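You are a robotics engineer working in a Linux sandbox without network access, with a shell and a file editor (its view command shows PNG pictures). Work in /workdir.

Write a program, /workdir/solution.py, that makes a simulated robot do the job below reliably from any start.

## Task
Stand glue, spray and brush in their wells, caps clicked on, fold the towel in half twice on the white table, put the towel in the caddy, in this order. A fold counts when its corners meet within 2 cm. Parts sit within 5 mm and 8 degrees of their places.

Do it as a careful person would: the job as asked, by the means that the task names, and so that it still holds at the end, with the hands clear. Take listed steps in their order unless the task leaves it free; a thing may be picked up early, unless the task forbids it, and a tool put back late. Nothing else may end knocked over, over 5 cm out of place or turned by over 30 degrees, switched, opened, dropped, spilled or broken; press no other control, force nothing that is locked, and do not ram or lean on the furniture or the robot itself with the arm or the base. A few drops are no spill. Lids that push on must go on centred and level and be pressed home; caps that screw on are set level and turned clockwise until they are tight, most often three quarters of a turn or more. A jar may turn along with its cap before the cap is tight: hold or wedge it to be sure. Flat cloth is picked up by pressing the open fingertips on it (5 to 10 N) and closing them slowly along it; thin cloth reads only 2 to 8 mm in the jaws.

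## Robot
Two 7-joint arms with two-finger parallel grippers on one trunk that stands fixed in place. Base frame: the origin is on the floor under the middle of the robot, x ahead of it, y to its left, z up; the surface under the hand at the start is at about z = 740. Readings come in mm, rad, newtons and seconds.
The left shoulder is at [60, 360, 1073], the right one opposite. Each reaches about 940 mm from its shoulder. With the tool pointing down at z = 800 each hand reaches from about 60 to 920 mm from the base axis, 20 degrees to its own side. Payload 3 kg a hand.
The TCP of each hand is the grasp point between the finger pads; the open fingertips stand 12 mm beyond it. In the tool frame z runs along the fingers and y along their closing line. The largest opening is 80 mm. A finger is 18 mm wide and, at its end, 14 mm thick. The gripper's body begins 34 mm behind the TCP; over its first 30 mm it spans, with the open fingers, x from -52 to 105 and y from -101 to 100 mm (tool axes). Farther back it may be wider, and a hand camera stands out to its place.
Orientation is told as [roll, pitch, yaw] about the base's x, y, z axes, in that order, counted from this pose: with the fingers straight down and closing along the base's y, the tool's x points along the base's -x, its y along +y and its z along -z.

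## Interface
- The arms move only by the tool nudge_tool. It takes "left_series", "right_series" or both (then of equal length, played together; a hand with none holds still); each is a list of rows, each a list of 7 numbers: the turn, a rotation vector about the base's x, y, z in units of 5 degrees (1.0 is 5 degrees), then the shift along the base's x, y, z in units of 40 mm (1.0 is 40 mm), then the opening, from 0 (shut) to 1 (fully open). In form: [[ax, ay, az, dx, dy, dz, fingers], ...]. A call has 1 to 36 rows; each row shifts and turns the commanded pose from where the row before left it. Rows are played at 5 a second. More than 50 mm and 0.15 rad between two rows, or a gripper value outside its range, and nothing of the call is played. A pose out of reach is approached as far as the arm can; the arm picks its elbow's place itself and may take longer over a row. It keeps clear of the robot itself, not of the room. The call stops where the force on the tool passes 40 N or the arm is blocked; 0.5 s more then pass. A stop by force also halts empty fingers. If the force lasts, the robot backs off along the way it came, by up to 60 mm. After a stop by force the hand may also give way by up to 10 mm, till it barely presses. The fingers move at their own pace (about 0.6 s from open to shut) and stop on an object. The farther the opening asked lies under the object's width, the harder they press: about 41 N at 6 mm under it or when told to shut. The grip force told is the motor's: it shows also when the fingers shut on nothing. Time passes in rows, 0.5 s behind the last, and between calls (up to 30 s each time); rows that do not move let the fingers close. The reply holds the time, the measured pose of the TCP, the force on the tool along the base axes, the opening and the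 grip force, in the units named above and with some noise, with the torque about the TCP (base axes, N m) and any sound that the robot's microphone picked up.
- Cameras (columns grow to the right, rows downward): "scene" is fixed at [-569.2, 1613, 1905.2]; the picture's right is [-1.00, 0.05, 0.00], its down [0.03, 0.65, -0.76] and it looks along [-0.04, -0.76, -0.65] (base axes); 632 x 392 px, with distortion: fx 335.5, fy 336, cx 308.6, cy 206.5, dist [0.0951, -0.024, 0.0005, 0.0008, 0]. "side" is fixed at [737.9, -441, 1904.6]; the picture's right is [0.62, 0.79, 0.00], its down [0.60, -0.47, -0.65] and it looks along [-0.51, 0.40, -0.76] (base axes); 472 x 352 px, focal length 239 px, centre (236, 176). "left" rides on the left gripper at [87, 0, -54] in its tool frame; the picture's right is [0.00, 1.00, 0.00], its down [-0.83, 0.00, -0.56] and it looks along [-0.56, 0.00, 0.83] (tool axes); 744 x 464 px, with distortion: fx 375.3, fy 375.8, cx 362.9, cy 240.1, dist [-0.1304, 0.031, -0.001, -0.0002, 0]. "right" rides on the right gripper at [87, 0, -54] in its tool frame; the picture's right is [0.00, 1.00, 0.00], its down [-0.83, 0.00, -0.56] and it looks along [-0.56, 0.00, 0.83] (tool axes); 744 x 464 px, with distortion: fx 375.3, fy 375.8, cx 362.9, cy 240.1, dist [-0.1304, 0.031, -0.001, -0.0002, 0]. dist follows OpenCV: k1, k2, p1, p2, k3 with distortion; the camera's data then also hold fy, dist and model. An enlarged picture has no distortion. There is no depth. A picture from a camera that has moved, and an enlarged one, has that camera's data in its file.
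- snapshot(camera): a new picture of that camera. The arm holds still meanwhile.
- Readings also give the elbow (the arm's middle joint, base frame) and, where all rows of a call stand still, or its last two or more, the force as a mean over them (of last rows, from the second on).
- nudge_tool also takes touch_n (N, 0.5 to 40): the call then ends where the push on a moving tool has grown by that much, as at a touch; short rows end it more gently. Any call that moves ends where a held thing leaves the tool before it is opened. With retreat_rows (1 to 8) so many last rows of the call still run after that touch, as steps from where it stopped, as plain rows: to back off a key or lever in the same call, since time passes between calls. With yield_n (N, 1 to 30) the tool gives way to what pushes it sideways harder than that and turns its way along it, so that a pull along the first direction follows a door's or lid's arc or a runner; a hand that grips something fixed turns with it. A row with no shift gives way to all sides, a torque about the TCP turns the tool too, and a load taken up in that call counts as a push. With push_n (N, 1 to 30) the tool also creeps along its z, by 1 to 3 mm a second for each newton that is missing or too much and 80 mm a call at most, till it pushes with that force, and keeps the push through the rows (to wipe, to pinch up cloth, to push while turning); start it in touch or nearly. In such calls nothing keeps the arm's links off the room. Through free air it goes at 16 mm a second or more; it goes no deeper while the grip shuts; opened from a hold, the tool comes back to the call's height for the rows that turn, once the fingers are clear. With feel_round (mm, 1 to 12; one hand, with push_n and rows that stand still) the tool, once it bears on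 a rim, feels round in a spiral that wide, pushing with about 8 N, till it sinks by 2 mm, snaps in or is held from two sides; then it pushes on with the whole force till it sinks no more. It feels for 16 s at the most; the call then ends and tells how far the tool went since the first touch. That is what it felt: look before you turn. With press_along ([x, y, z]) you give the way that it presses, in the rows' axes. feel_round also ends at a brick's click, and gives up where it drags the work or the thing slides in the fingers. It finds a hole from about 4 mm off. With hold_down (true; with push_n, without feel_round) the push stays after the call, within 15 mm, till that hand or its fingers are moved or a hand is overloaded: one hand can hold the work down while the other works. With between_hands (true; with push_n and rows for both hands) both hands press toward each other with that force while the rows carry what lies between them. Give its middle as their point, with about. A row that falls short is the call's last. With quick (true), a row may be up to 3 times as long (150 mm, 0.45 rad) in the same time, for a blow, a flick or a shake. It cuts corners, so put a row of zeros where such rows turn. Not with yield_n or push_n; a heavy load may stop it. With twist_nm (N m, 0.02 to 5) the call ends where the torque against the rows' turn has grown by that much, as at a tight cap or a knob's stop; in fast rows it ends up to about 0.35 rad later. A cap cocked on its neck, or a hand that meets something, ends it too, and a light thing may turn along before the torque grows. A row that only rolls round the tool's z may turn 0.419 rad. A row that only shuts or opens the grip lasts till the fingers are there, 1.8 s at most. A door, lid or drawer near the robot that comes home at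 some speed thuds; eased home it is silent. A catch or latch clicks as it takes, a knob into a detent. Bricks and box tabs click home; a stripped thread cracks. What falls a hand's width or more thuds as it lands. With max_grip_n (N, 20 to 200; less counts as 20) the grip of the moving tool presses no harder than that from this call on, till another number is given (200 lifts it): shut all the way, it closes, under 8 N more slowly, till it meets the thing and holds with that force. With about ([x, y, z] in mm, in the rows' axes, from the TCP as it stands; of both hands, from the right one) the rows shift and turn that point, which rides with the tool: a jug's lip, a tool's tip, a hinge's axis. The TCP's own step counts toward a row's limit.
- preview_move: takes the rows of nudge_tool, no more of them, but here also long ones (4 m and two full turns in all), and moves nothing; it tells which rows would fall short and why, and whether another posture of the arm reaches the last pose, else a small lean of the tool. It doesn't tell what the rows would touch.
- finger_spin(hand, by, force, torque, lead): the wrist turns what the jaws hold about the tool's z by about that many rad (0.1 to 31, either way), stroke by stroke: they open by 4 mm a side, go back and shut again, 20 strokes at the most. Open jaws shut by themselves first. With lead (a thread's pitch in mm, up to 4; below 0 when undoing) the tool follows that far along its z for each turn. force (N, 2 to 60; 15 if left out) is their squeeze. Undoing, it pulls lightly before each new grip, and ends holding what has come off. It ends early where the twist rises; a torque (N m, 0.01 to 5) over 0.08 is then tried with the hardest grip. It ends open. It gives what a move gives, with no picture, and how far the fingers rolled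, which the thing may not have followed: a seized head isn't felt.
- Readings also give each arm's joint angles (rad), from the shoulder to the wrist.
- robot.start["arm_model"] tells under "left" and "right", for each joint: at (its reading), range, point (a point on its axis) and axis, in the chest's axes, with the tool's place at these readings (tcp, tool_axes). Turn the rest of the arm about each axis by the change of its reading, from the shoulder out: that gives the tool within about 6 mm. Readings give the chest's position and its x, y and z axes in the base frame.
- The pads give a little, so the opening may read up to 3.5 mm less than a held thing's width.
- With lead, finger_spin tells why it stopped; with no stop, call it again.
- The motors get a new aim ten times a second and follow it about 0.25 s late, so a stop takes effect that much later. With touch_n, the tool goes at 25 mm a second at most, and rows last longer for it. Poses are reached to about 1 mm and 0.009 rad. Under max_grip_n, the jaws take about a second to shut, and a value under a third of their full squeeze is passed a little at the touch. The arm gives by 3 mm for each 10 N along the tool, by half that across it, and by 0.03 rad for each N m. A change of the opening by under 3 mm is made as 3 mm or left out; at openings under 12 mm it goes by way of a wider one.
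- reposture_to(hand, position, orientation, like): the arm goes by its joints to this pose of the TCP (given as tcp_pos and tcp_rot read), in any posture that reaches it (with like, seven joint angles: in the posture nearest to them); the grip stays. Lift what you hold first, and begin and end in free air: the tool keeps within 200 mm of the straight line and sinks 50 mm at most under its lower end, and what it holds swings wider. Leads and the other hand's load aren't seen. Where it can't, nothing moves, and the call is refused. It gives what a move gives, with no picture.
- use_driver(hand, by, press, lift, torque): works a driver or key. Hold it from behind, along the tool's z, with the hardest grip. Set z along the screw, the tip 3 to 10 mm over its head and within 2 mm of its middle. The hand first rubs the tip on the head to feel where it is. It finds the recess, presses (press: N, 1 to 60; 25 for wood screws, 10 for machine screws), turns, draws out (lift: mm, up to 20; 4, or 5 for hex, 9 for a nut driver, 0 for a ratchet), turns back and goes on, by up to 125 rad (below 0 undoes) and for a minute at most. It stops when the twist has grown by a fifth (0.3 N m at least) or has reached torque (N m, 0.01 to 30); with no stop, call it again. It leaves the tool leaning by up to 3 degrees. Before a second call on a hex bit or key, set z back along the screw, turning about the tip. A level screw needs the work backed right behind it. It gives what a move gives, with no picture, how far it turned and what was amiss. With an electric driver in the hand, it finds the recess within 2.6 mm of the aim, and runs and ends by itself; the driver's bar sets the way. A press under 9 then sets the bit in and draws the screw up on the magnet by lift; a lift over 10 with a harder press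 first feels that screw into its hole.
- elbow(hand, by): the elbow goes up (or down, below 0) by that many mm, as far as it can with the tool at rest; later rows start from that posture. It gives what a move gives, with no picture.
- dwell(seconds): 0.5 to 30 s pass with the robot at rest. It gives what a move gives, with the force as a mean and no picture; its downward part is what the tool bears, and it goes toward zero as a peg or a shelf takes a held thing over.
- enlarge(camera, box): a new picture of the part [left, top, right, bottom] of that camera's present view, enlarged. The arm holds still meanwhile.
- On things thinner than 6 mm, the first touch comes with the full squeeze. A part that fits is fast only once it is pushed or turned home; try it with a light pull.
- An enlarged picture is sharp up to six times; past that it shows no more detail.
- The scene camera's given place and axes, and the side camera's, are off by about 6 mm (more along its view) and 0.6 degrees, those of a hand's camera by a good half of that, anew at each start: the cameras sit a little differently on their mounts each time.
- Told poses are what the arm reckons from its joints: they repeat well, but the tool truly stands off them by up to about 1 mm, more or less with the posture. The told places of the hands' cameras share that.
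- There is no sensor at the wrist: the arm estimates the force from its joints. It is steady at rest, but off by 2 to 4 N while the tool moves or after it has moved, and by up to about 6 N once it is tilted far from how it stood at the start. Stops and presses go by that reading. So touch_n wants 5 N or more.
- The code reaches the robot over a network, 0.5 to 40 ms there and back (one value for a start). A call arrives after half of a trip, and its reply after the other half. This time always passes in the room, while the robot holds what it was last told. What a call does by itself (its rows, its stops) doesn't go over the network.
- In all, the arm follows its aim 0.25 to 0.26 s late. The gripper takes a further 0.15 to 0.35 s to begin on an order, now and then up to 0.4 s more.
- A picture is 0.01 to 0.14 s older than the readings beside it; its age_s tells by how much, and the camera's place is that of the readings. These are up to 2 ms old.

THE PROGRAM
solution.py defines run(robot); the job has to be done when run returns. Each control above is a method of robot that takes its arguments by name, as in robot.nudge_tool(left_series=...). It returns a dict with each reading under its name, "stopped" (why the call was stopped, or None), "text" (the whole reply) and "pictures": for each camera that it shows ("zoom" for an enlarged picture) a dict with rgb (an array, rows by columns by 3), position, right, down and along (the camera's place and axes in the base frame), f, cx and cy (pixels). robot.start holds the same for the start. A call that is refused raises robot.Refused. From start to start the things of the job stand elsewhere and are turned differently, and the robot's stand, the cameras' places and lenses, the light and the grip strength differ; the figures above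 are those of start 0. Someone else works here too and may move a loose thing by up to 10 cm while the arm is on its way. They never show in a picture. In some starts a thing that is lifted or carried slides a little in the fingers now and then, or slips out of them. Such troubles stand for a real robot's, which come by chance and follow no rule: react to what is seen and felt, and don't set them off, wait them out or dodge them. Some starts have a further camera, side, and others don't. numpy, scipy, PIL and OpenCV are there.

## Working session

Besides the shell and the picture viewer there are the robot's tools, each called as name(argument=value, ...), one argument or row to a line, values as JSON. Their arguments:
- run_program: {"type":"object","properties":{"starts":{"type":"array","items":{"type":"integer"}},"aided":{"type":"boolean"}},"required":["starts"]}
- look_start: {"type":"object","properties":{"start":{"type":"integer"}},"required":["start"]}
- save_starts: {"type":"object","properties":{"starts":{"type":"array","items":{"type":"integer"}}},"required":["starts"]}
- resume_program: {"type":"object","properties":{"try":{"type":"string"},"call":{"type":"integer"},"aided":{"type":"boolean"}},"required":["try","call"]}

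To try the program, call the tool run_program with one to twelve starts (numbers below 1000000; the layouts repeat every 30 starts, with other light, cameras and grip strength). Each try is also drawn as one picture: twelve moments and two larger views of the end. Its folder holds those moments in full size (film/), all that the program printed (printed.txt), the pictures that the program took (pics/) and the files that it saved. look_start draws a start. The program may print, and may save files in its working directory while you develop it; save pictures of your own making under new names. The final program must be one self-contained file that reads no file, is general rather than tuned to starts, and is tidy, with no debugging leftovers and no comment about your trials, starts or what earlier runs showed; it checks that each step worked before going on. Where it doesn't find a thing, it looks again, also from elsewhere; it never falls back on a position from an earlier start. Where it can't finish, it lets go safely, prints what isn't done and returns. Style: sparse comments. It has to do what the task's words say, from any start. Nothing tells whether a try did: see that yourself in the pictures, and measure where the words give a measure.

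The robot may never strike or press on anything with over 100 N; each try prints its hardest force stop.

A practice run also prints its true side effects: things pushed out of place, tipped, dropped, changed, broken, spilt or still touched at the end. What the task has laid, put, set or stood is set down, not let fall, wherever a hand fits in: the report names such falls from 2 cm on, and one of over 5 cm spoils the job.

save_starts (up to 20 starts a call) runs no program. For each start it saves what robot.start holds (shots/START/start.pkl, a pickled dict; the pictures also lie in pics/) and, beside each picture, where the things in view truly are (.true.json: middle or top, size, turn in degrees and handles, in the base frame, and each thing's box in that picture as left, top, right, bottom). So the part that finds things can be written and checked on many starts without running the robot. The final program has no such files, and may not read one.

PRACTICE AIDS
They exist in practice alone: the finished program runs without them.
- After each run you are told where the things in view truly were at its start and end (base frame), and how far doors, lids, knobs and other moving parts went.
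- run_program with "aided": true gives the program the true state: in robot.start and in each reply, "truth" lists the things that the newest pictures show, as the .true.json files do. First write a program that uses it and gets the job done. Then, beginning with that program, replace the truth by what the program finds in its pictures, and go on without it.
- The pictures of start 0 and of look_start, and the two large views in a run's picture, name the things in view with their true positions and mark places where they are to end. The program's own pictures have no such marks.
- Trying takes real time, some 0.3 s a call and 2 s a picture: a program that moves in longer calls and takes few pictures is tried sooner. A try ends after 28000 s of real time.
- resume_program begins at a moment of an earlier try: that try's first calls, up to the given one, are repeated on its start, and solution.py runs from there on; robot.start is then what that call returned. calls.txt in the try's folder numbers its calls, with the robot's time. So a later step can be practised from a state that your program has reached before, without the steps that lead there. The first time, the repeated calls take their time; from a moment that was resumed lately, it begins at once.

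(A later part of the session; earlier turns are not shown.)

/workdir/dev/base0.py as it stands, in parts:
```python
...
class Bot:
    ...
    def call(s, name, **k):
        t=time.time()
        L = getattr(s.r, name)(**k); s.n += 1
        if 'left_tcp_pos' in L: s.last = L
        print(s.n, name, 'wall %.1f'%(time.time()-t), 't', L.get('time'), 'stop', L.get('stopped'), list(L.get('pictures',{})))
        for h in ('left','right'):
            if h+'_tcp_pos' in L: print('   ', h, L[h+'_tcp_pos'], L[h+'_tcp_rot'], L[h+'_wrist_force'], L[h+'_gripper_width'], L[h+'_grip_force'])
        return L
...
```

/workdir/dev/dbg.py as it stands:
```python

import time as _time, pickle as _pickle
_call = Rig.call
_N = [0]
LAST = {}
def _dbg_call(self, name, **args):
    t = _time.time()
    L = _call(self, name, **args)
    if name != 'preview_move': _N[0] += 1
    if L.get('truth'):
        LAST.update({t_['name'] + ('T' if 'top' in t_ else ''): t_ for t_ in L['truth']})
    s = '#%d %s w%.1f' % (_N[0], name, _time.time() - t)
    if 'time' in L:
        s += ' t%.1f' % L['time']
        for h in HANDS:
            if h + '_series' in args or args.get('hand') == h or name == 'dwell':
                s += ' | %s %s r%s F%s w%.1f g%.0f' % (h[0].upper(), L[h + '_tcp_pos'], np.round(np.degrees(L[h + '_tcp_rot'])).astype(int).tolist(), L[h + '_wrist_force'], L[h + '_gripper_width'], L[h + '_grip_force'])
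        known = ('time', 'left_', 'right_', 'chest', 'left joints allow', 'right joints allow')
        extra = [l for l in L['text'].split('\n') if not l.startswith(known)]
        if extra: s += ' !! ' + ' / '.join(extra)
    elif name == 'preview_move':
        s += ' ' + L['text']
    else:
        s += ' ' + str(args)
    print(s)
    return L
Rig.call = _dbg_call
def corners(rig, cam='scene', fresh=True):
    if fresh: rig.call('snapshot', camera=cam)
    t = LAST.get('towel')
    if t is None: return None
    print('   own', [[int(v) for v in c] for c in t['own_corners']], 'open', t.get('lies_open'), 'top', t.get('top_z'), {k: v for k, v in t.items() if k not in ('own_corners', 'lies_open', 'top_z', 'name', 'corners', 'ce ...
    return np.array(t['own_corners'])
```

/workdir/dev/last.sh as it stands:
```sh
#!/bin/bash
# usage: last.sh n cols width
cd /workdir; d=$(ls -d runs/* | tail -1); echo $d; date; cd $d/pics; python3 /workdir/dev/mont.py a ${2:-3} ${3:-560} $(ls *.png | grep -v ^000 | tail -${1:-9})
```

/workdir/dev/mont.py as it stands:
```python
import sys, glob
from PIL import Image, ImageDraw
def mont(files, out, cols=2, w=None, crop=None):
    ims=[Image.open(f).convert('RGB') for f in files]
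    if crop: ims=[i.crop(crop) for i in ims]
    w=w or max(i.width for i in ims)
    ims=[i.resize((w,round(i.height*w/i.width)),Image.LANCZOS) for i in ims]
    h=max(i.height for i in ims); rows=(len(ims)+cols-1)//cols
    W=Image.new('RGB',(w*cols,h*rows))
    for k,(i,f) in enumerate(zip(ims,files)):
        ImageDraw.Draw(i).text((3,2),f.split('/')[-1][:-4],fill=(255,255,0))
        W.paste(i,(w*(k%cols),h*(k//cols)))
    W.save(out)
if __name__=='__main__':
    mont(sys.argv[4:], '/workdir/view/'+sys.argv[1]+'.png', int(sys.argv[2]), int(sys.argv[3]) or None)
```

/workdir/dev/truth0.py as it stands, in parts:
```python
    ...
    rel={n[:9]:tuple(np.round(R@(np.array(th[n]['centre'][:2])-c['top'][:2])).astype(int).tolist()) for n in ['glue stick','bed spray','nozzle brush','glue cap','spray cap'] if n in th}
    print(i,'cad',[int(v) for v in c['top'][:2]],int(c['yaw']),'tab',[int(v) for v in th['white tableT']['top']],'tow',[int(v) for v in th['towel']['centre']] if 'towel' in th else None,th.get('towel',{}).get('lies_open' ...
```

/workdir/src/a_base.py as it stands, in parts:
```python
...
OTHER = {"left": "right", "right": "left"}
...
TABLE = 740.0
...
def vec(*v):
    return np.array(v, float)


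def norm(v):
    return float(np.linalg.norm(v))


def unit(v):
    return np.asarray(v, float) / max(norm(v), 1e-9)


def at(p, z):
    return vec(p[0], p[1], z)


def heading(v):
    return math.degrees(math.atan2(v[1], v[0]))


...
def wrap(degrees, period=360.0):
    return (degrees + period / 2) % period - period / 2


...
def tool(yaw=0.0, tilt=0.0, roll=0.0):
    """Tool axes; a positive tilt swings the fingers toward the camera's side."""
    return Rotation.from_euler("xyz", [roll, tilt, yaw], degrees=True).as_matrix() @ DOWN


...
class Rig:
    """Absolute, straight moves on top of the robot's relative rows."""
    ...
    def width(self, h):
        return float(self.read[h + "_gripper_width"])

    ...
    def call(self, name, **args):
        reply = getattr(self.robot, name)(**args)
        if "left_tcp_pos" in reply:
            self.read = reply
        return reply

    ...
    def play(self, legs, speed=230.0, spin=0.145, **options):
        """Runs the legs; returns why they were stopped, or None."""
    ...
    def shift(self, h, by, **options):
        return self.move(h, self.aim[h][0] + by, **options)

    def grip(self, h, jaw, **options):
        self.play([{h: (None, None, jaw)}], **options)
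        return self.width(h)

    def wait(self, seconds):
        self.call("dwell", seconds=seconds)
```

resume_program(
  try="runs/007_start0",
  call=32,
  aided=true,
)

```text
start 0: the program ran to its end; ended at 79 s after 27 calls; force stops 0; side effects: bed towel is still touched; picture: runs/008_start0/film.png
truly, at the start (base frame, mm): glue stick middle [535.0, 191.0, 786.0], turned 7.0 degrees; bed spray middle [413.0, 177.0, 792.0], turned 7.0 degrees; nozzle brush middle [487.0, 67.0, 752.0], turned 97.0 degrees; glue cap middle [421.0, 117.0, 757.0], turned 7.0 degrees; spray cap middle [542.0, 132.0, 760.0], turned 7.0 degrees; towel middle [480.0, -156.0, 765.0], its own corners [[434.0, -187.0, 760.0], [498.0, -250.0, 758.0], [407.0, -207.0, 741.0], [508.0, -67.0, 741.0]], 18% lying open; white table top [646.0, -183.0, 740.0], turned -90.0 degrees; caddy top [480.0, 129.0, 744.0], turned 7.0 degrees; caddy middle [476.0, 159.0, 756.0], turned 7.0 degrees; box leaflet middle [935.0, 157.0, 873.0], turned -90.0 degrees; fan carrier middle [636.0, 639.0, 764.0], turned 0.0 degrees
truly, at the end (base frame, mm): glue stick middle [535.0, 191.0, 786.0], turned 7.0 degrees; bed spray middle [413.0, 177.0, 792.0], turned 7.0 degrees; nozzle brush middle [487.0, 67.0, 752.0], turned 97.0 degrees; glue cap middle [421.0, 117.0, 757.0], turned 7.0 degrees; spray cap middle [542.0, 132.0, 760.0], turned 7.0 degrees; towel middle [478.0, 49.0, 1075.0], its own corners [[465.0, -3.0, 872.0], [445.0, 16.0, 1021.0], [510.0, 50.0, 1292.0], [452.0, 109.0, 997.0]], 9% lying open; white table top [646.0, -183.0, 740.0], turned -90.0 degrees; caddy top [480.0, 129.0, 744.0], turned 7.0 degrees
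.0] w1.7 g41
#9 snapshot w1.0 {'camera': 'left'}
   own [[507, -192, 1146], [495, -178, 1145], [510, -221, 977], [544, -261, 985]] open 0.11 top 1289.0 {}
#10 nudge_tool w9.2 t60.8 | L [520.0, -1.0, 1199.8] r[0, -45, -90] F[-0.2, -2.4, -0.4] w1.7 g41 | R [519.5, -220.6, 1200.6] r[0, 0, 90] F[1.8, -0.1, 0.8] w2.2 g41
#11 nudge_tool w4.9 t62.3 | R [519.6, -220.7, 1200.6] r[0, 0, 90] F[1.7, -0.2, 0.9] w79.5 g0
#12 nudge_tool w9.7 t65.2 | L [499.8, 49.7, 1290.0] r[0, 0, 0] F[0.1, -1.1, -2.0] w1.7 g41 | R [500.0, -330.4, 1101.2] r[0, -56, 90] F[0.9, 1.5, 1.4] w79.5 g0
#13 nudge_tool w4.0 t66.7 | L [500.0, 50.2, 1289.9] r[0, 0, 0] F[0.3, -1.3, -1.8] w1.7 g41
#14 dwell w2.6 t67.8 | L [500.0, 50.1, 1289.8] r[0, 0, 0] F[0.4, -1.2, -1.9] w1.7 g41 | R [500.0, -330.5, 1100.7] r[0, -56, 90] F[2.2, 2.2, 0.5] w79.5 g0
#15 snapshot w2.0 {'camera': 'right'}
   own [[531, 92, 874], [551, 77, 1025], [490, 50, 1291], [579, -4, 1004]] open 0.09 top 1301.0 {}
#16 nudge_tool w4.7 t69.5 | L [499.7, 50.2, 1290.1] r[0, 0, -45] F[0.9, -1.6, -1.3] w1.7 g41
#17 dwell w2.2 t70.6 | L [499.8, 50.1, 1289.9] r[0, 0, -45] F[0.6, -1.6, -1.9] w1.7 g41 | R [500.0, -330.5, 1100.7] r[0, -56, 90] F[2.1, 2.2, 0.5] w79.5 g0
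#18 snapshot w1.1 {'camera': 'right'}
   own [[549, 74, 874], [558, 43, 1025], [493, 57, 1291], [529, -34, 1000]] open 0.09 top 1301.0 {}
#19 nudge_tool w4.8 t72.4 | L [499.5, 50.2, 1289.1] r[0, 0, -90] F[0.3, -2.0, -1.0] w1.7 g41
#20 dwell w2.0 t73.4 | L [499.5, 50.1, 1289.2] r[0, 0, -90] F[0.3, -2.1, -0.9] w1.7 g41 | R [500.0, -330.5, 1100.7] r[0, -56, 90] F[2.1, 2.2, 0.6] w79.5 g0
#21 snapshot w1.2 {'camera': 'right'}
   own [[554, 25, 873], [537, 0, 1023], [500, 60, 1291], [453, -19, 998]] open 0.09 top 1300.0 {}
#22 nudge_tool w4.8 t75.2 | L [499.5, 49.9, 1289.3] r[0, 0, -135] F[1.1, -0.8, -0.8] w1.7 g41
#23 dwell w1.9 t76.2 | L [499.4, 49.9, 1289.3] r[0, 0, -135] F[1.1, -0.7, -0.7] w1.7 g40 | R [500.0, -330.5, 1100.7] r[0, -56, 90] F[2.1, 2.1, 0.5] w79.5 g0
#24 snapshot w1.1 {'camera': 'right'}
   own [[516, -9, 872], [487, -11, 1022], [507, 57, 1291], [420, 46, 997]] open 0.09 top 1300.0 {}
#25 nudge_tool w5.1 t78.2 | L [499.8, 50.2, 1289.7] r[0, 0, 180] F[-0.5, -0.2, -1.2] w1.7 g41
#26 dwell w2.6 t79.3 | L [499.7, 50.2, 1289.7] r[0, 0, 180] F[-0.5, -0.4, -1.0] w1.7 g41 | R [500.0, -330.4, 1100.7] r[0, -56, 90] F[2.0, 2.3, 0.5] w79.5 g0
#27 snapshot w1.1 {'camera': 'right'}
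   own [[465, -3, 872], [446, 16, 1021], [510, 50, 1292], [452, 109, 997]] open 0.09 top 1301.0 {}
```

```bash
cd /workdir; dev/last.sh 9; head -14 $(ls -d runs/* | tail -1)/printed.txt
```

```text
runs/008_start0
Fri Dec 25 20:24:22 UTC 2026
#1 nudge_tool w2.7 t51.3 | R [518.0, -199.7, 1287.9] r[0, 0, 90] F[2.4, -1.0, -2.6] w2.2 g40
#2 dwell w3.6 t52.8 | L [519.9, 130.9, 1080.3] r[0, -56, -90] F[0.6, -0.6, -0.8] w80.1 g0 | R [517.9, -199.7, 1287.8] r[0, 0, 90] F[2.4, -1.2, -2.4] w2.2 g41
#3 snapshot w1.1 {'camera': 'left'}
   own [[507, -192, 1146], [495, -178, 1145], [510, -219, 977], [544, -263, 985]] open 0.11 top 1289.0 {}
#4 nudge_tool w5.0 t54.6 | L [510.4, -110.9, 987.3] r[36, -90, -126] F[0.0, -2.0, -0.7] w50.1 g0
#5 snapshot w1.7 {'camera': 'left'}
   own [[506, -192, 1146], [494, -177, 1145], [512, -220, 977], [549, -260, 985]] open 0.12 top 1289.0 {}
#6 nudge_tool w6.2 t56.2 | L [510.4, -222.0, 986.7] r[12, -90, -102] F[-1.0, -1.5, -0.4] w50.1 g0
#7 snapshot w1.1 {'camera': 'left'}
   own [[505, -193, 1145], [493, -179, 1145], [510, -220, 977], [549, -259, 985]] open 0.11 top 1289.0 {}
#8 nudge_tool w4.2 t58.0 | L [510.3, -221.9, 986.8] r[19, -90, -109] F[-1.3, -1.3, 0.0] w1.7 g41
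#9 snapshot w1.0 {'camera': 'left'}
   own [[507, -192, 1146], [495, -178, 1145], [510, -221, 977], [544, -261, 985]] open 0.11 top 1289.0 {}
#10 nudge_tool w9.2 t60.8 | L [520.0, -1.0, 1199.8] r[0, -45, -90] F[-0.2, -2.4, -0.4] w1.7 g41 | R [519.5, -220.6, 1200.6] r[0, 0, 90] F[1.8, -0.1, 0.8] w2.2 g41
```

View /workdir/view/a.png

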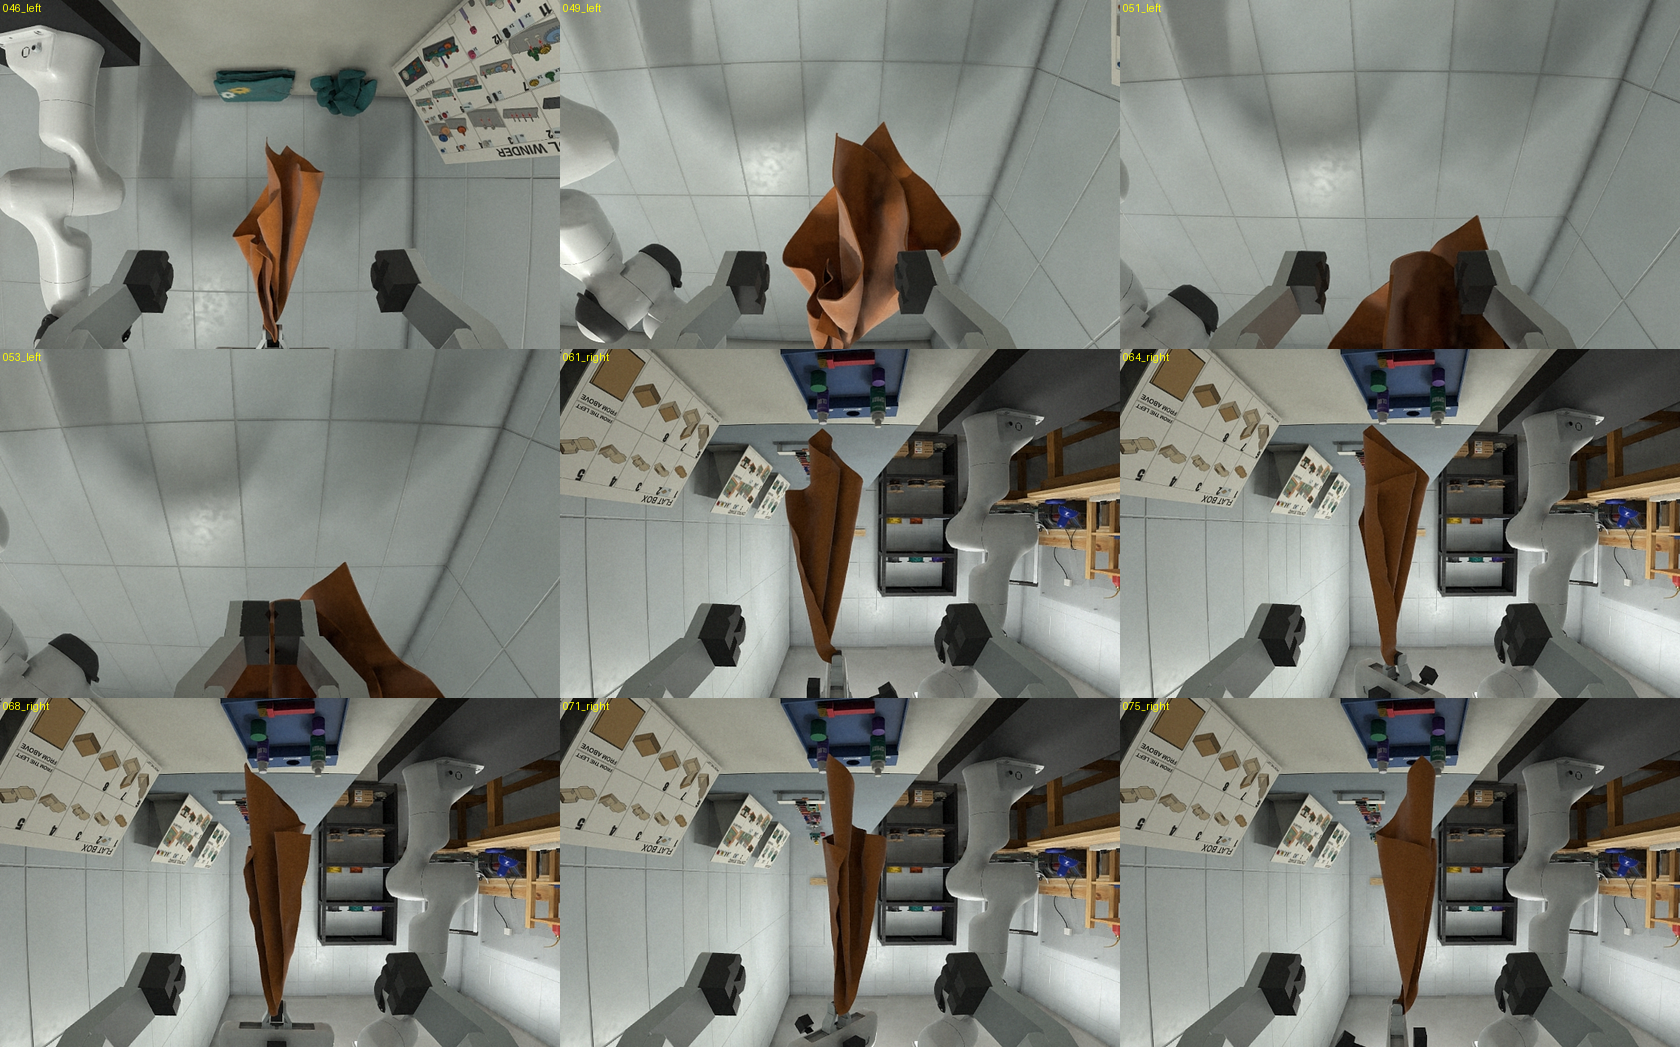

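```bash
cd /workdir; cat > src/b_view.py <<'E'


# ---------------------------------------------------------------- pictures

class View:
    """A picture with its camera model."""

    def __init__(self, picture):
        self.rgb = np.ascontiguousarray(picture["rgb"][..., :3], dtype=np.uint8)
        self.told = (vec(*picture["position"]),
                     Rotation.from_matrix(np.array([picture[k] for k in ("right", "down", "along")]).T).as_matrix())
        self.eye, self.axes = self.told
        self.lens = np.array([[picture["f"], 0, picture["cx"]], [0, picture.get("fy", picture["f"]), picture["cy"]], [0, 0, 1]])
        self.dist = vec(*picture.get("dist", [0] * 5))

    def mount(self, error):
        """Applies a mounting error: a shift and a small turn in the camera's own axes."""
        eye, axes = self.told
        self.eye = eye + axes @ error[:3]
        self.axes = axes @ Rotation.from_rotvec(error[3:6]).as_matrix()
        return self

    def project(self, points):
        q = (np.asarray(points, float) - self.eye) @ self.axes
        depth = np.maximum(q[..., 2], 1e-3)
        x, y = np.clip(q[..., 0] / depth, -2, 2), np.clip(q[..., 1] / depth, -2, 2)
        k1, k2, p1, p2, k3 = self.dist
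        r = x * x + y * y
        gain = 1 + r * (k1 + r * (k2 + r * k3))
        u = x * gain + 2 * p1 * x * y + p2 * (r + 2 * x * x)
        v = y * gain + p1 * (r + 2 * y * y) + 2 * p2 * x * y
        return np.stack([self.lens[0, 0] * u + self.lens[0, 2], self.lens[1, 1] * v + self.lens[1, 2]], -1)

    def rays(self, pixels):
        pixels = np.asarray(pixels, float).reshape(-1, 1, 2)
        flat = cv2.undistortPointsIter(pixels, self.lens, self.dist, None, None, (cv2.TERM_CRITERIA_COUNT, 20, 0))
        return np.c_[flat.reshape(-1, 2), np.ones(len(flat))] @ self.axes.T

    def on_level(self, pixels, z):
        rays = self.rays(pixels)
        return self.eye + rays * ((z - self.eye[2]) / rays[:, 2:])

    def sample(self, image, points, outside=0):
        uv = self.project(points).astype(np.float32)
        return cv2.remap(image, uv[..., 0], uv[..., 1], cv2.INTER_LINEAR, borderValue=outside)


class Chart:
    """A level grid on the table: rows run along x, columns along y."""

    def __init__(self, low, high, cell):
        self.low, self.cell = vec(*low[:2]), cell
        self.x, self.y = np.meshgrid(np.arange(low[0], high[0], cell), np.arange(low[1], high[1], cell), indexing="ij")

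    def points(self, z):
        return np.dstack([self.x, self.y, np.full(self.x.shape, z)])

    def place(self, contour):
        return self.low + self.cell * np.asarray(contour, float).reshape(-1, 2)[:, ::-1]

    def index(self, places):
        return np.round((np.asarray(places)[..., :2] - self.low) / self.cell).astype(int)


def balanced(rgb):
    """The picture with its bright, dull parts (the table) made neutral grey of level 1."""
    image = rgb.astype(np.float32)
    top, low = image.max(2), image.min(2)
    dull = (top - low < 0.3 * top) & (top < 250)
    if dull.sum() < 500:
        return image / 160
    bright = dull & (top >= np.percentile(top[dull], 55))
    return image / np.median(image[bright], axis=0)


def orangeness(image):
    """Above 0 on the towel."""
    r, g, b = np.moveaxis(cv2.GaussianBlur(image, (0, 0), 0.7), -1, 0)
    r = np.maximum(r, 0.04)
    return np.minimum.reduce([0.62 - b / r, 0.74 - g / r, 3 * (g - b) / r - 0.15])


def blobs(mask, least):
    count, labels, stats, _ = cv2.connectedComponentsWithStats(mask.astype(np.uint8), connectivity=4)
    order = sorted(range(1, count), key=lambda k: -stats[k, cv2.CC_STAT_AREA])
    return [labels == k for k in order if stats[k, cv2.CC_STAT_AREA] >= least]


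def outline(mask):
    contours, _ = cv2.findContours(mask.astype(np.uint8), cv2.RETR_EXTERNAL, cv2.CHAIN_APPROX_NONE)
    return max(contours, key=len).reshape(-1, 2)
E
cat > dev/e6.py <<'E'
EYE = vec(87, 0, -54)
def look(g, h, p, height, yaw=0, other=None):
    R = tool(yaw, 34)
    leg = {h: (at(p, TABLE + height) - R @ EYE, R, 80)}
    if other: leg[OTHER[h]] = other
    g.play([leg])
    return View(g.call('snapshot', camera=h)['pictures'][h])
K=[0]
def shape(v, note=''):
    ch = Chart((200, -720), (900, 120), 1.0)
    o = v.sample(orangeness(balanced(v.rgb)), ch.points(743), -1)
    m = ndimage.binary_fill_holes(blobs(o > 0, 3000)[0])
    c = ch.place(outline(m))
    im = v.sample(v.rgb, ch.points(743)).copy()
    cv2.polylines(im, [outline(m)], True, (0, 255, 0), 1)
    t = LAST.get('towel')
    if t:
        for k, q in enumerate(t['own_corners']):
            i = ch.index(q); cv2.circle(im, (int(i[1]), int(i[0])), 4, (0, 0, 255), 2); cv2.putText(im, '%d:%d' % (k, q[2] - 740), (int(i[1]) + 5, int(i[0])), 0, 0.6, (0, 0, 255), 2)
    cv2.putText(im, '%d %s %.2f' % (K[0], note, m.sum() / 9e4), (150, 30), 0, 0.8, (255, 255, 0), 2)
    cv2.imwrite('top_%02d.png' % K[0], im[:, 120:800, ::-1]); K[0] += 1
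    return c, m.sum()
def pinch(g, grabs, jaw=30):
    g.play([{h: (at(p, 830), tool(y), jaw) for h, (p, y) in grabs.items()}, {h: (at(p, 760),) for h, (p, y) in grabs.items()}])
    g.play([{**{h: () for h in grabs}, 'rows': 4}, {**{h: (None, None, 0) for h in grabs}, 'rows': 2, 'slow': True}], push_n=7)
    return [g.width(h) for h in grabs]
def near(yaw, mid=0):
    return mid + wrap(yaw - mid, 180)
def lay1(g, h, length, x0, y):
    p = g.aim[h][0]
    g.play([{h: (at(p, 790),)}, {h: (vec(x0, y, 740 + length + 20), tool(0))}])
    g.play([{h: (vec(x0 + 60, y, 740 + length - 50),)}, {h: (vec(x0 + length + 20, y, 790),)},  {h: (vec(x0 + length + 50, y, 765),)}], speed=180)
    g.grip(h, 35)
    g.shift(h, vec(0, 0, 70))
def run(robot):
    g = Rig(robot)
    robot.snapshot(camera='scene'); g.call('snapshot', camera='scene')
    tx, ty = LAST['white tableT']['top'][:2]
    x0 = tx - 395; y = ty - 90
    park = (vec(420, 230, 1080), tool(0), 80)
    v = look(g, 'right', vec(x0 + 330, y), 520, other=park)
    c, a = shape(v)
    mid = c.mean(0)
    tip = c[np.argmax(np.linalg.norm(c - mid, axis=1))]
    d = unit(mid - tip)
    pinch(g, {'right': (tip + 14 * d, near(heading(d)))})
    for k in range(2):
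        lay1(g, 'right', 420, x0 + 30, y)
        v = look(g, 'right', vec(x0 + 330, y), 520)
        c, a = shape(v)
        tip = c[np.argmin(c[:, 0])]
        d = unit(c[np.linalg.norm(c - tip, axis=1) < 30].mean(0) - tip)
        if k == 0: pinch(g, {'right': (tip + 12 * d, near(heading(d)))})
E
cat src/a_base.py src/b_view.py dev/dbg.py dev/e6.py > solution.py
```

```text
(no output)
```

run_program(
  starts=[1,2,6,7],
  aided=true,
)

```text
start 1: the program ran to its end; ended at 37 s after 20 calls; force stops 0; side effects: none; picture: runs/009_start1/film.png
truly, at the start (base frame, mm): glue stick middle [380.0, 237.0, 786.0], turned 127.0 degrees; bed spray middle [453.0, 139.0, 792.0], turned 127.0 degrees; nozzle brush middle [512.0, 257.0, 752.0], turned -143.0 degrees; glue cap middle [501.0, 175.0, 757.0], turned 127.0 degrees; spray cap middle [428.0, 273.0, 760.0], turned 127.0 degrees; towel middle [453.0, -236.0, 766.0], its own corners [[401.0, -241.0, 749.0], [463.0, -329.0, 748.0], [393.0, -293.0, 767.0], [478.0, -121.0, 741.0]], 20% lying open; white table top [646.0, -233.0, 740.0], turned -90.0 degrees; caddy top [461.0, 220.0, 744.0], turned 127.0 degrees; fan carrier middle [636.0, 589.0, 764.0], turned 0.0 degrees; caddy middle [437.0, 202.0, 756.0], turned 127.0 degrees
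truly, at the end (base frame, mm): glue stick middle [380.0, 237.0, 786.0], turned 127.0 degrees; bed spray middle [453.0, 139.0, 792.0], turned 127.0 degrees; nozzle brush middle [512.0, 257.0, 752.0], turned -143.0 degrees; glue cap middle [501.0, 175.0, 757.0], turned 127.0 degrees; spray cap middle [428.0, 273.0, 760.0], turned 127.0 degrees; towel middle [609.0, -325.0, 748.0], its own corners [[530.0, -394.0, 743.0], [418.0, -287.0, 744.0], [525.0, -365.0, 745.0], [729.0, -292.0, 761.0]], 43% lying open; white table top [646.0, -233.0, 740.0], turned -90.0 degrees; caddy top [461.0, 220.0, 744.0], turned 127.0 degrees; caddy middle [437.0, 202.0, 756.0], turned 127.0 degrees
#1 snapshot w0.9 {'camera': 'scene'}
#2 nudge_tool w1.9 t2.0 | L [420.0, 229.6, 1080.1] r[0, 0, 0] F[-0.7, 0.8, 1.0] w80.0 g0 | R [622.9, -323.2, 1166.5] r[0, 34, 0] F[1.0, -2.3, 1.1] w80.0 g0
#3 snapshot w1.4 {'camera': 'right'}
#4 nudge_tool w4.1 t5.4 | R [458.6, -317.7, 760.5] r[0, 0, -86] F[0.3, 0.0, 0.1] w30.2 g0
#5 nudge_tool w9.1 t8.1 | R [459.3, -317.8, 753.9] r[0, 0, -86] F[-1.9, -0.7, 13.2] w1.9 g29
#6 nudge_tool w12.9 t11.0 | R [280.3, -323.4, 1178.1] r[0, 0, 0] F[-0.2, 0.2, -0.2] w1.7 g30
#7 nudge_tool w14.9 t15.4 | R [749.4, -323.2, 762.9] r[0, 0, 0] F[-0.4, 0.2, 0.3] w1.9 g29
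#8 nudge_tool w2.4 t16.5 | R [749.4, -323.1, 762.9] r[0, 0, 0] F[-0.6, 0.1, 0.0] w35.0 g0
#9 nudge_tool w1.5 t17.6 | R [749.7, -323.4, 832.4] r[0, 0, 0] F[0.0, 1.3, 0.5] w35.0 g0
#10 nudge_tool w2.2 t19.8 | R [621.6, -322.7, 1164.1] r[0, 33, 0] F[1.1, -2.1, 1.2] w79.6 g0
#11 snapshot w1.0 {'camera': 'right'}
#12 nudge_tool w3.7 t22.8 | R [391.6, -248.9, 757.3] r[0, 0, 29] F[-0.1, -0.8, -0.3] w30.2 g0
#13 nudge_tool w9.1 t25.8 | R [392.5, -248.8, 754.4] r[0, 0, 29] F[1.5, -0.5, 6.4] w7.4 g25
#14 nudge_tool w9.5 t28.4 | R [280.2, -323.2, 1177.6] r[0, 0, 0] F[0.5, 0.5, -2.0] w7.2 g24
#15 nudge_tool w16.6 t32.7 | R [749.7, -322.8, 763.0] r[0, 0, 0] F[0.3, -0.7, 0.7] w7.0 g24
#16 nudge_tool w3.7 t33.9 | R [749.8, -323.2, 763.0] r[0, 0, 0] F[0.7, -0.8, -0.3] w35.1 g0
#17 nudge_tool w3.4 t34.8 | R [750.3, -323.0, 832.2] r[0, 0, 0] F[1.2, 0.7, 0.3] w35.1 g0
#18 nudge_tool w3.3 t36.9 | R [623.2, -323.7, 1163.5] r[0, 34, 0] F[0.1, -1.9, 0.1] w80.0 g0
#19 snapshot w1.0 {'camera': 'right'}

start 2: the program ran to its end; ended at 40 s after 20 calls; force stops 0; side effects: none; picture: runs/009_start2/film.png
truly, at the start (base frame, mm): glue stick middle [455.0, 82.0, 786.0], turned -133.0 degrees; bed spray middle [538.0, 171.0, 792.0], turned -133.0 degrees; nozzle brush middle [412.0, 208.0, 752.0], turned -43.0 degrees; glue cap middle [495.0, 212.0, 757.0], turned -133.0 degrees; spray cap middle [411.0, 123.0, 760.0], turned -133.0 degrees; towel middle [454.0, -276.0, 763.0], its own corners [[396.0, -277.0, 752.0], [459.0, -368.0, 749.0], [410.0, -301.0, 795.0], [470.0, -143.0, 741.0]], 25% lying open; white table top [646.0, -333.0, 740.0], turned -90.0 degrees; caddy top [457.0, 165.0, 744.0], turned -133.0 degrees; caddy middle [479.0, 144.0, 756.0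], turned -133.0 degrees; fan carrier middle [636.0, 489.0, 764.0], turned 0.0 degrees; winder leaflet middle [935.0, -443.0, 873.0], turned -90.0 degrees; box leaflet middle [935.0, 7.0, 873.0], turned -90.0 degrees
truly, at the end (base frame, mm): glue stick middle [455.0, 82.0, 786.0], turned -133.0 degrees; bed spray middle [538.0, 171.0, 792.0], turned -133.0 degrees; nozzle brush middle [412.0, 208.0, 752.0], turned -43.0 degrees; glue cap middle [495.0, 212.0, 757.0], turned -133.0 degrees; spray cap middle [411.0, 123.0, 760.0], turned -133.0 degrees; towel middle [592.0, -426.0, 748.0], its own corners [[792.0, -455.0, 783.0], [633.0, -416.0, 741.0], [383.0, -392.0, 741.0], [515.0, -349.0, 745.0]], 39% lying open; white table top [646.0, -333.0, 740.0], turned -90.0 degrees; caddy top [457.0, 165.0, 744.0], turned -133.0 degrees; caddy middle [479.0, 144.0, 756.0], turned -133.0 degrees
#1 snapshot w0.7 {'camera': 'scene'}
#2 nudge_tool w1.8 t1.8 | L [419.4, 230.7, 1079.1] r[0, 0, 0] F[3.0, 0.1, -1.7] w80.0 g0 | R [622.6, -423.0, 1166.6] r[0, 34, 0] F[1.7, 1.3, 1.3] w80.0 g0
#3 snapshot w1.3 {'camera': 'right'}
#4 nudge_tool w4.5 t4.9 | R [433.2, -355.3, 759.9] r[0, 0, 74] F[0.6, 0.2, 1.1] w30.4 g0
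#5 nudge_tool w20.3 t11.6 | R [434.9, -355.7, 755.8] r[0, 0, 74] F[0.3, -0.1, 7.2] w5.4 g3
#6 nudge_tool w11.8 t14.3 | R [279.5, -422.6, 1177.2] r[0, 0, 0] F[1.5, 0.4, -0.2] w1.9 g25
#7 nudge_tool w14.8 t18.6 | R [748.4, -422.5, 762.8] r[0, 0, 0] F[1.0, -0.9, 1.3] w1.9 g24
#8 nudge_tool w3.6 t19.7 | R [748.3, -422.5, 762.3] r[0, 0, 0] F[0.1, -0.1, 0.8] w34.9 g0
#9 nudge_tool w2.7 t20.8 | R [748.5, -422.1, 831.9] r[0, 0, 0] F[1.3, 0.5, 0.6] w34.9 g0
#10 nudge_tool w2.2 t23.0 | R [621.4, -422.0, 1163.2] r[0, 34, 0] F[0.1, -0.1, 1.5] w79.7 g0
#11 snapshot w0.9 {'camera': 'right'}
#12 nudge_tool w3.2 t25.9 | R [397.0, -356.4, 757.2] r[0, 0, -10] F[0.7, -0.1, 1.2] w29.4 g0
#13 nudge_tool w11.0 t29.2 | R [398.0, -356.5, 754.0] r[0, 0, -10] F[-1.0, -1.6, 6.6] w2.2 g25
#14 nudge_tool w10.0 t31.7 | R [280.6, -423.3, 1177.3] r[0, 0, 0] F[1.5, -1.3, -0.8] w2.2 g25
#15 nudge_tool w17.7 t36.0 | R [750.0, -423.2, 762.5] r[0, 0, 0] F[1.0, 0.0, 0.7] w2.2 g25
#16 nudge_tool w4.6 t37.3 | R [749.8, -423.2, 761.7] r[0, 0, 0] F[0.4, -0.6, -0.4] w35.2 g0
#17 nudge_tool w2.7 t38.2 | R [749.7, -422.6, 831.5] r[0, 0, 0] F[3.1, 0.0, 1.5] w35.2 g0
#18 nudge_tool w3.0 t40.3 | R [621.8, -423.0, 1163.5] r[0, 34, 0] F[2.4, 2.1, 0.6] w79.7 g0
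#19 snapshot w1.0 {'camera': 'right'}

start 6: the program ran to its end; ended at 38 s after 20 calls; force stops 1, the hardest at 48 N; side effects: none; picture: runs/009_start6/film.png
truly, at the start (base frame, mm): glue stick middle [499.0, 169.0, 786.0], turned 84.0 degrees; bed spray middle [487.0, 48.0, 792.0], turned 84.0 degrees; nozzle brush middle [610.0, 95.0, 752.0], turned 174.0 degrees; glue cap middle [547.0, 42.0, 757.0], turned 84.0 degrees; spray cap middle [559.0, 163.0, 760.0], turned 84.0 degrees; towel middle [477.0, -239.0, 763.0], its own corners [[431.0, -235.0, 741.0], [445.0, -327.0, 760.0], [438.0, -352.0, 768.0], [549.0, -146.0, 741.0]], 23% lying open; white table top [696.0, -283.0, 740.0], turned -90.0 degrees; caddy top [548.0, 102.0, 744.0], turned 84.0 degrees; caddy middle [518.0, 105.0, 756.0], turned 84.0 degrees; fan carrier middle [686.0, 539.0, 764.0], turned 0.0 degrees
truly, at the end (base frame, mm): glue stick middle [499.0, 169.0, 786.0], turned 84.0 degrees; bed spray middle [487.0, 48.0, 792.0], turned 84.0 degrees; nozzle brush middle [610.0, 95.0, 752.0], turned 174.0 degrees; glue cap middle [547.0, 42.0, 757.0], turned 84.0 degrees; spray cap middle [559.0, 163.0, 760.0], turned 84.0 degrees; towel middle [638.0, -377.0, 748.0], its own corners [[805.0, -355.0, 779.0], [625.0, -378.0, 741.0], [436.0, -457.0, 742.0], [654.0, -373.0, 741.0]], 42% lying open; white table top [696.0, -283.0, 740.0], turned -90.0 degrees; caddy top [548.0, 102.0, 744.0], turned 84.0 degrees; caddy middle [518.0, 105.0, 756.0], turned 84.0 degrees; winder leaflet middle [985.0, -393.0, 873.0], turned -90.0 degrees
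#1 snapshot w0.8 {'camera': 'scene'}
#2 nudge_tool w2.9 t2.4 | L [419.5, 229.8, 1080.4] r[0, 0, 0] F[-1.0, -1.5, 0.1] w79.9 g0 | R [669.5, -369.1, 1161.8] r[0, 33, 0] F[2.0, 0.2, -0.5] w79.9 g0 !! right hand out of reach, approached as far as the arm can: row 6 (row 6: the arm is stretched; short by 7.0 mm and 0.017 rad)
#3 snapshot w1.5 {'camera': 'right'}
#4 nudge_tool w4.2 t6.0 | R [430.7, -336.0, 755.0] r[0, -1, 65] F[0.9, 0.4, 0.6] w29.9 g0
#5 nudge_tool w8.4 t8.3 | R [432.0, -335.9, 753.9] r[0, -1, 65] F[1.7, -0.1, 7.0] w2.0 g23
#6 nudge_tool w10.5 t10.8 | R [330.0, -373.0, 1176.0] r[0, 1, 0] F[1.1, 0.8, -0.7] w2.0 g23
#7 nudge_tool w14.5 t15.1 | R [798.9, -372.9, 761.7] r[0, 0, 0] F[1.1, 0.8, 1.7] w2.0 g23
#8 nudge_tool w3.5 t16.2 | R [799.0, -373.0, 761.8] r[0, 0, 0] F[1.0, 0.5, 1.2] w35.0 g0
#9 nudge_tool w2.1 t17.3 | R [799.4, -373.2, 832.0] r[0, 0, 0] F[0.5, 0.8, -0.4] w35.0 g0
#10 nudge_tool w2.7 t19.7 | R [674.8, -372.4, 1151.1] r[0, 33, 0] F[1.4, 0.7, 0.5] w79.6 g0 !! right hand out of reach, approached as far as the arm can: row 8 (row 8: the arm is stretched; short by 13.0 mm and 0.017 rad)
#11 snapshot w1.0 {'camera': 'right'}
#12 nudge_tool w4.6 t23.4 | R [479.7, -314.1, 753.8] r[0, -1, 14] F[0.8, 0.7, 3.5] w29.9 g0 !! stops so far: 1, the hardest at 48 N / stopped in row 11 (right hand): the force on the tool passed its limit at 48 N (the readings are from after the stop); the commanded pose is now the measured one
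#13 nudge_tool w7.4 t25.9 | R [480.4, -313.7, 753.7] r[0, -1, 14] F[0.0, -0.2, 7.3] w1.7 g23 !! stops so far: 1, the hardest at 48 N
#14 nudge_tool w11.2 t28.8 | R [331.2, -373.5, 1177.6] r[0, 0, 0] F[1.0, -0.3, -0.7] w1.7 g23 !! stops so far: 1, the hardest at 48 N
#15 nudge_tool w16.0 t33.1 | R [800.2, -373.2, 763.0] r[0, 0, 0] F[0.8, 0.1, 1.8] w1.7 g22 !! stops so far: 1, the hardest at 48 N
#16 nudge_tool w3.3 t34.2 | R [800.1, -373.3, 762.5] r[0, 0, 0] F[1.1, 0.1, 1.2] w34.7 g0 !! stops so far: 1, the hardest at 48 N
#17 nudge_tool w3.4 t35.1 | R [800.6, -373.6, 832.2] r[0, 0, 0] F[1.1, 0.6, -0.4] w34.7 g0 !! stops so far: 1, the hardest at 48 N
#18 nudge_tool w3.5 t37.6 | R [675.1, -373.1, 1152.9] r[0, 33, 0] F[0.6, -0.1, 0.3] w79.9 g0 !! right hand out of reach, approached as far as the arm can: row 8 (row 8: the arm is stretched; short by 12.0 mm and 0.017 rad) / stops so far: 1, the hardest at 48 N
#19 snapshot w0.9 {'camera': 'right'}

start 7: the program ran to its end; ended at 45 s after 20 calls; force stops 0; side effects: none; picture: runs/009_start7/film.png
truly, at the start (base frame, mm): glue stick middle [396.0, 247.0, 786.0], turned 165.0 degrees; bed spray middle [513.0, 215.0, 792.0], turned 165.0 degrees; nozzle brush middle [487.0, 345.0, 752.0], turned -105.0 degrees; glue cap middle [529.0, 273.0, 757.0], turned 165.0 degrees; spray cap middle [411.0, 305.0, 760.0], turned 165.0 degrees; towel middle [466.0, -181.0, 764.0], its own corners [[390.0, -194.0, 743.0], [476.0, -263.0, 741.0], [424.0, -212.0, 795.0], [479.0, -82.0, 741.0]], 23% lying open; white table top [646.0, -183.0, 740.0], turned -90.0 degrees; caddy top [470.0, 284.0, 744.0], turned 165.0 degrees; caddy middle [462.0, 255.0, 756.0], turned 165.0 degrees
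truly, at the end (base frame, mm): glue stick middle [396.0, 247.0, 786.0], turned 165.0 degrees; bed spray middle [513.0, 215.0, 792.0], turned 165.0 degrees; nozzle brush middle [487.0, 345.0, 752.0], turned -105.0 degrees; glue cap middle [529.0, 273.0, 757.0], turned 165.0 degrees; spray cap middle [411.0, 305.0, 760.0], turned 165.0 degrees; towel middle [469.0, -177.0, 762.0], its own corners [[382.0, -195.0, 753.0], [474.0, -264.0, 741.0], [438.0, -202.0, 781.0], [494.0, -71.0, 741.0]], 24% lying open; white table top [646.0, -183.0, 740.0], turned -90.0 degrees; caddy top [470.0, 284.0, 744.0], turned 165.0 degrees; caddy middle [462.0, 255.0, 756.0], turned 165.0 degrees
#1 snapshot w0.8 {'camera': 'scene'}
#2 nudge_tool w2.2 t2.1 | L [420.6, 229.7, 1080.6] r[0, 0, 0] F[-1.1, -1.1, 0.0] w80.0 g0 | R [623.1, -272.7, 1167.1] r[0, 34, 0] F[1.5, -1.0, 0.2] w80.0 g0
#3 snapshot w1.0 {'camera': 'right'}
#4 nudge_tool w5.0 t5.1 | R [550.0, -125.9, 761.4] r[0, 0, 28] F[1.0, 0.4, 0.9] w29.9 g0
#5 nudge_tool w21.1 t12.0 | R [551.3, -125.8, 754.7] r[0, 0, 28] F[-0.2, -1.1, 7.0] w6.2 g9
#6 nudge_tool w4.5 t13.3 | R [482.0, -163.3, 883.9] r[0, 0, 21] F[0.9, 0.3, -0.6] w0.0 g28 !! stopped in row 4 (right hand): the held thing left the tool; the commanded pose is now the measured one
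#7 nudge_tool w6.0 t19.5 | R [750.4, -272.3, 765.5] r[0, 0, 21] F[1.0, -1.3, -2.0] w0.0 g28
#8 nudge_tool w2.0 t21.4 | R [750.2, -272.6, 764.3] r[0, 0, 21] F[1.1, -1.4, -1.5] w35.0 g0
#9 nudge_tool w0.8 t22.3 | R [749.9, -272.4, 833.8] r[0, 0, 21] F[0.5, -0.2, -0.7] w35.0 g0
#10 nudge_tool w2.8 t24.4 | R [622.0, -273.4, 1165.8] r[0, 34, 0] F[0.4, 0.0, -0.4] w80.0 g0
#11 snapshot w0.8 {'camera': 'right'}
#12 nudge_tool w3.6 t27.6 | R [393.6, -183.4, 758.4] r[0, 0, -11] F[0.5, -0.6, 1.6] w30.6 g0
#13 nudge_tool w20.0 t34.5 | R [393.8, -183.6, 754.0] r[0, 0, -11] F[0.3, -0.7, 7.2] w4.6 g4
#14 nudge_tool w3.8 t35.6 | R [371.1, -202.1, 866.7] r[0, 0, -9] F[1.3, 0.8, -1.0] w0.0 g28 !! stopped in row 4 (right hand): the held thing left the tool; the commanded pose is now the measured one
#15 nudge_tool w5.5 t40.9 | R [749.7, -273.5, 765.1] r[0, 0, -9] F[0.3, -0.3, 0.5] w0.0 g28
#16 nudge_tool w1.4 t42.0 | R [749.4, -273.7, 764.2] r[0, 0, -9] F[0.5, -0.1, 0.1] w35.0 g0
#17 nudge_tool w1.3 t43.1 | R [749.3, -273.4, 835.2] r[0, 0, -9] F[0.4, -0.1, -0.4] w35.0 g0
#18 nudge_tool w2.2 t45.3 | R [621.2, -272.2, 1166.4] r[0, 34, 0] F[1.3, -1.7, 0.2] w80.0 g0
#19 snapshot w0.9 {'camera': 'right'}
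```

```bash
cd /workdir; ls runs; ls $(ls -d runs/* | tail -1); cut -c1-170 $(ls -d runs/* | tail -1)/printed.txt
```

```text
003_start0
004_start0
005_start0
006_start0
007_start0
008_start0
009_start1
009_start2
009_start6
009_start7
calls.txt
film
film.png
pics
printed.txt
solution.py
top_00.png
top_01.png
top_02.png
#1 snapshot w0.8 {'camera': 'scene'}
#2 nudge_tool w2.2 t2.1 | L [420.6, 229.7, 1080.6] r[0, 0, 0] F[-1.1, -1.1, 0.0] w80.0 g0 | R [623.1, -272.7, 1167.1] r[0, 34, 0] F[1.5, -1.0, 0.2] w80.0 g0
#3 snapshot w1.0 {'camera': 'right'}
#4 nudge_tool w5.0 t5.1 | R [550.0, -125.9, 761.4] r[0, 0, 28] F[1.0, 0.4, 0.9] w29.9 g0
#5 nudge_tool w21.1 t12.0 | R [551.3, -125.8, 754.7] r[0, 0, 28] F[-0.2, -1.1, 7.0] w6.2 g9
#6 nudge_tool w4.5 t13.3 | R [482.0, -163.3, 883.9] r[0, 0, 21] F[0.9, 0.3, -0.6] w0.0 g28 !! stopped in row 4 (right hand): the held thing left the tool; the commanded p
#7 nudge_tool w6.0 t19.5 | R [750.4, -272.3, 765.5] r[0, 0, 21] F[1.0, -1.3, -2.0] w0.0 g28
#8 nudge_tool w2.0 t21.4 | R [750.2, -272.6, 764.3] r[0, 0, 21] F[1.1, -1.4, -1.5] w35.0 g0
#9 nudge_tool w0.8 t22.3 | R [749.9, -272.4, 833.8] r[0, 0, 21] F[0.5, -0.2, -0.7] w35.0 g0
#10 nudge_tool w2.8 t24.4 | R [622.0, -273.4, 1165.8] r[0, 34, 0] F[0.4, 0.0, -0.4] w80.0 g0
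#11 snapshot w0.8 {'camera': 'right'}
#12 nudge_tool w3.6 t27.6 | R [393.6, -183.4, 758.4] r[0, 0, -11] F[0.5, -0.6, 1.6] w30.6 g0
#13 nudge_tool w20.0 t34.5 | R [393.8, -183.6, 754.0] r[0, 0, -11] F[0.3, -0.7, 7.2] w4.6 g4
#14 nudge_tool w3.8 t35.6 | R [371.1, -202.1, 866.7] r[0, 0, -9] F[1.3, 0.8, -1.0] w0.0 g28 !! stopped in row 4 (right hand): the held thing left the tool; the commanded 
#15 nudge_tool w5.5 t40.9 | R [749.7, -273.5, 765.1] r[0, 0, -9] F[0.3, -0.3, 0.5] w0.0 g28
#16 nudge_tool w1.4 t42.0 | R [749.4, -273.7, 764.2] r[0, 0, -9] F[0.5, -0.1, 0.1] w35.0 g0
#17 nudge_tool w1.3 t43.1 | R [749.3, -273.4, 835.2] r[0, 0, -9] F[0.4, -0.1, -0.4] w35.0 g0
#18 nudge_tool w2.2 t45.3 | R [621.2, -272.2, 1166.4] r[0, 34, 0] F[1.3, -1.7, 0.2] w80.0 g0
#19 snapshot w0.9 {'camera': 'right'}
```

```bash
cd /workdir; python3 dev/mont.py a 6 290 runs/009_start{1,2,6,7}/top_0*.png
```

```text
(no output)
```

View /workdir/view/a.png

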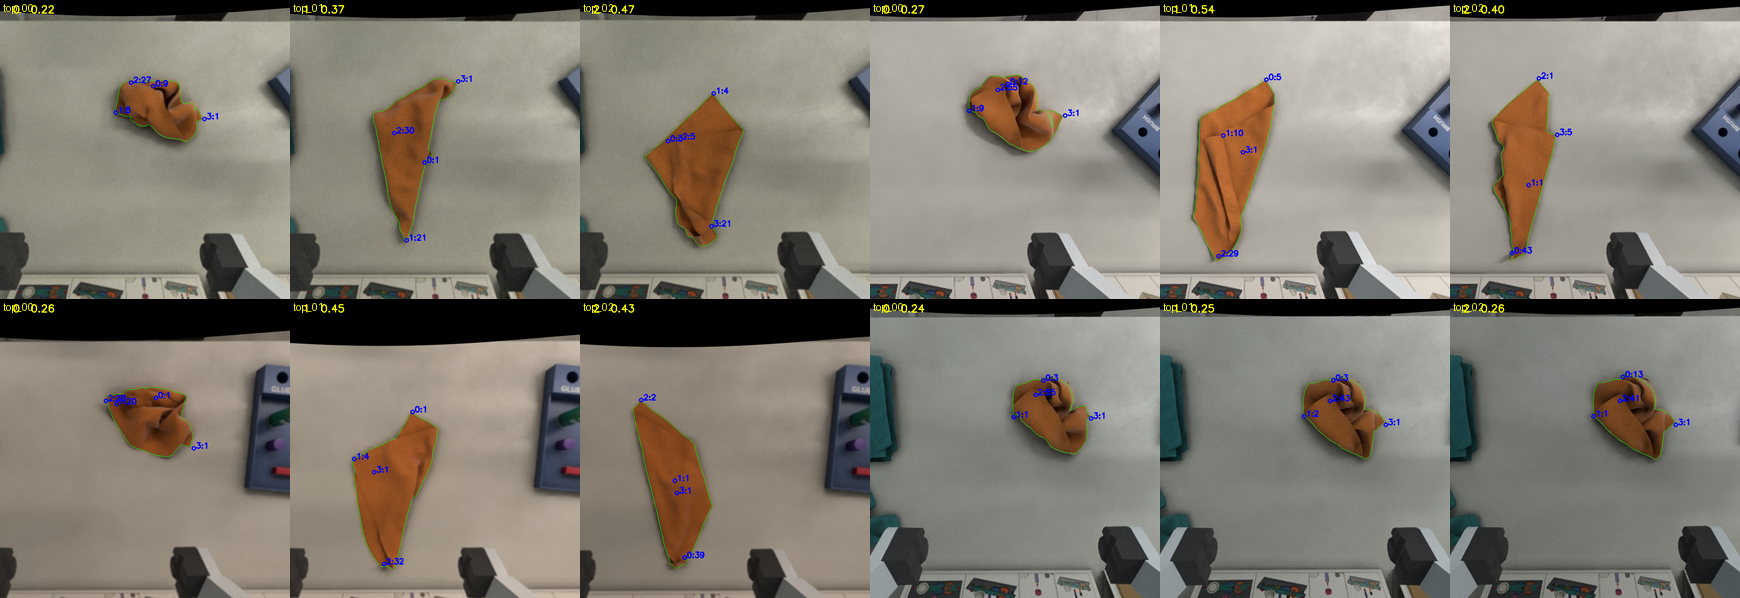

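```bash
cd /workdir; head -7 runs/009_start7/calls.txt; python3 - <<'E'
s=open('dev/dbg.py').read()
s=s.replace("import time as _time, pickle as _pickle","import time as _time, pickle as _pickle\ndef log(*a):\n    with open('log.txt', 'a') as f: print(*a, file=f)")
s=s.replace("    print(s)\n","    log(s)\n").replace("    print('   own'","    log('   own'")
open('dev/dbg.py','w').write(s)
E
cat > dev/e7.py <<'E'
def run(robot):
    g = Rig(robot)
    h='right'
    g.jaw[h]=30
    g.call('snapshot', camera=h)
    g.play([{h: (), 'rows': 4}], push_n=7)
    g.call('snapshot', camera=h)
    g.play([{h: (None,None,15)}], push_n=7)
    g.call('snapshot', camera=h)
    g.play([{h: (None,None,0)}], push_n=7)
    g.call('snapshot', camera=h)
    g.wait(0.5)
    g.shift(h, vec(0,0,3))
    g.call('snapshot', camera=h)
    g.shift(h, vec(0,0,40))
    g.call('snapshot', camera=h)
E
cat src/a_base.py src/b_view.py dev/dbg.py dev/e7.py > solution.py
```

```text
1 0.1 s snapshot
2 0.1 s snapshot
3 2.1 s nudge_tool
4 2.1 s snapshot
5 5.1 s nudge_tool
6 12.0 s nudge_tool
7 13.3 s nudge_tool
```

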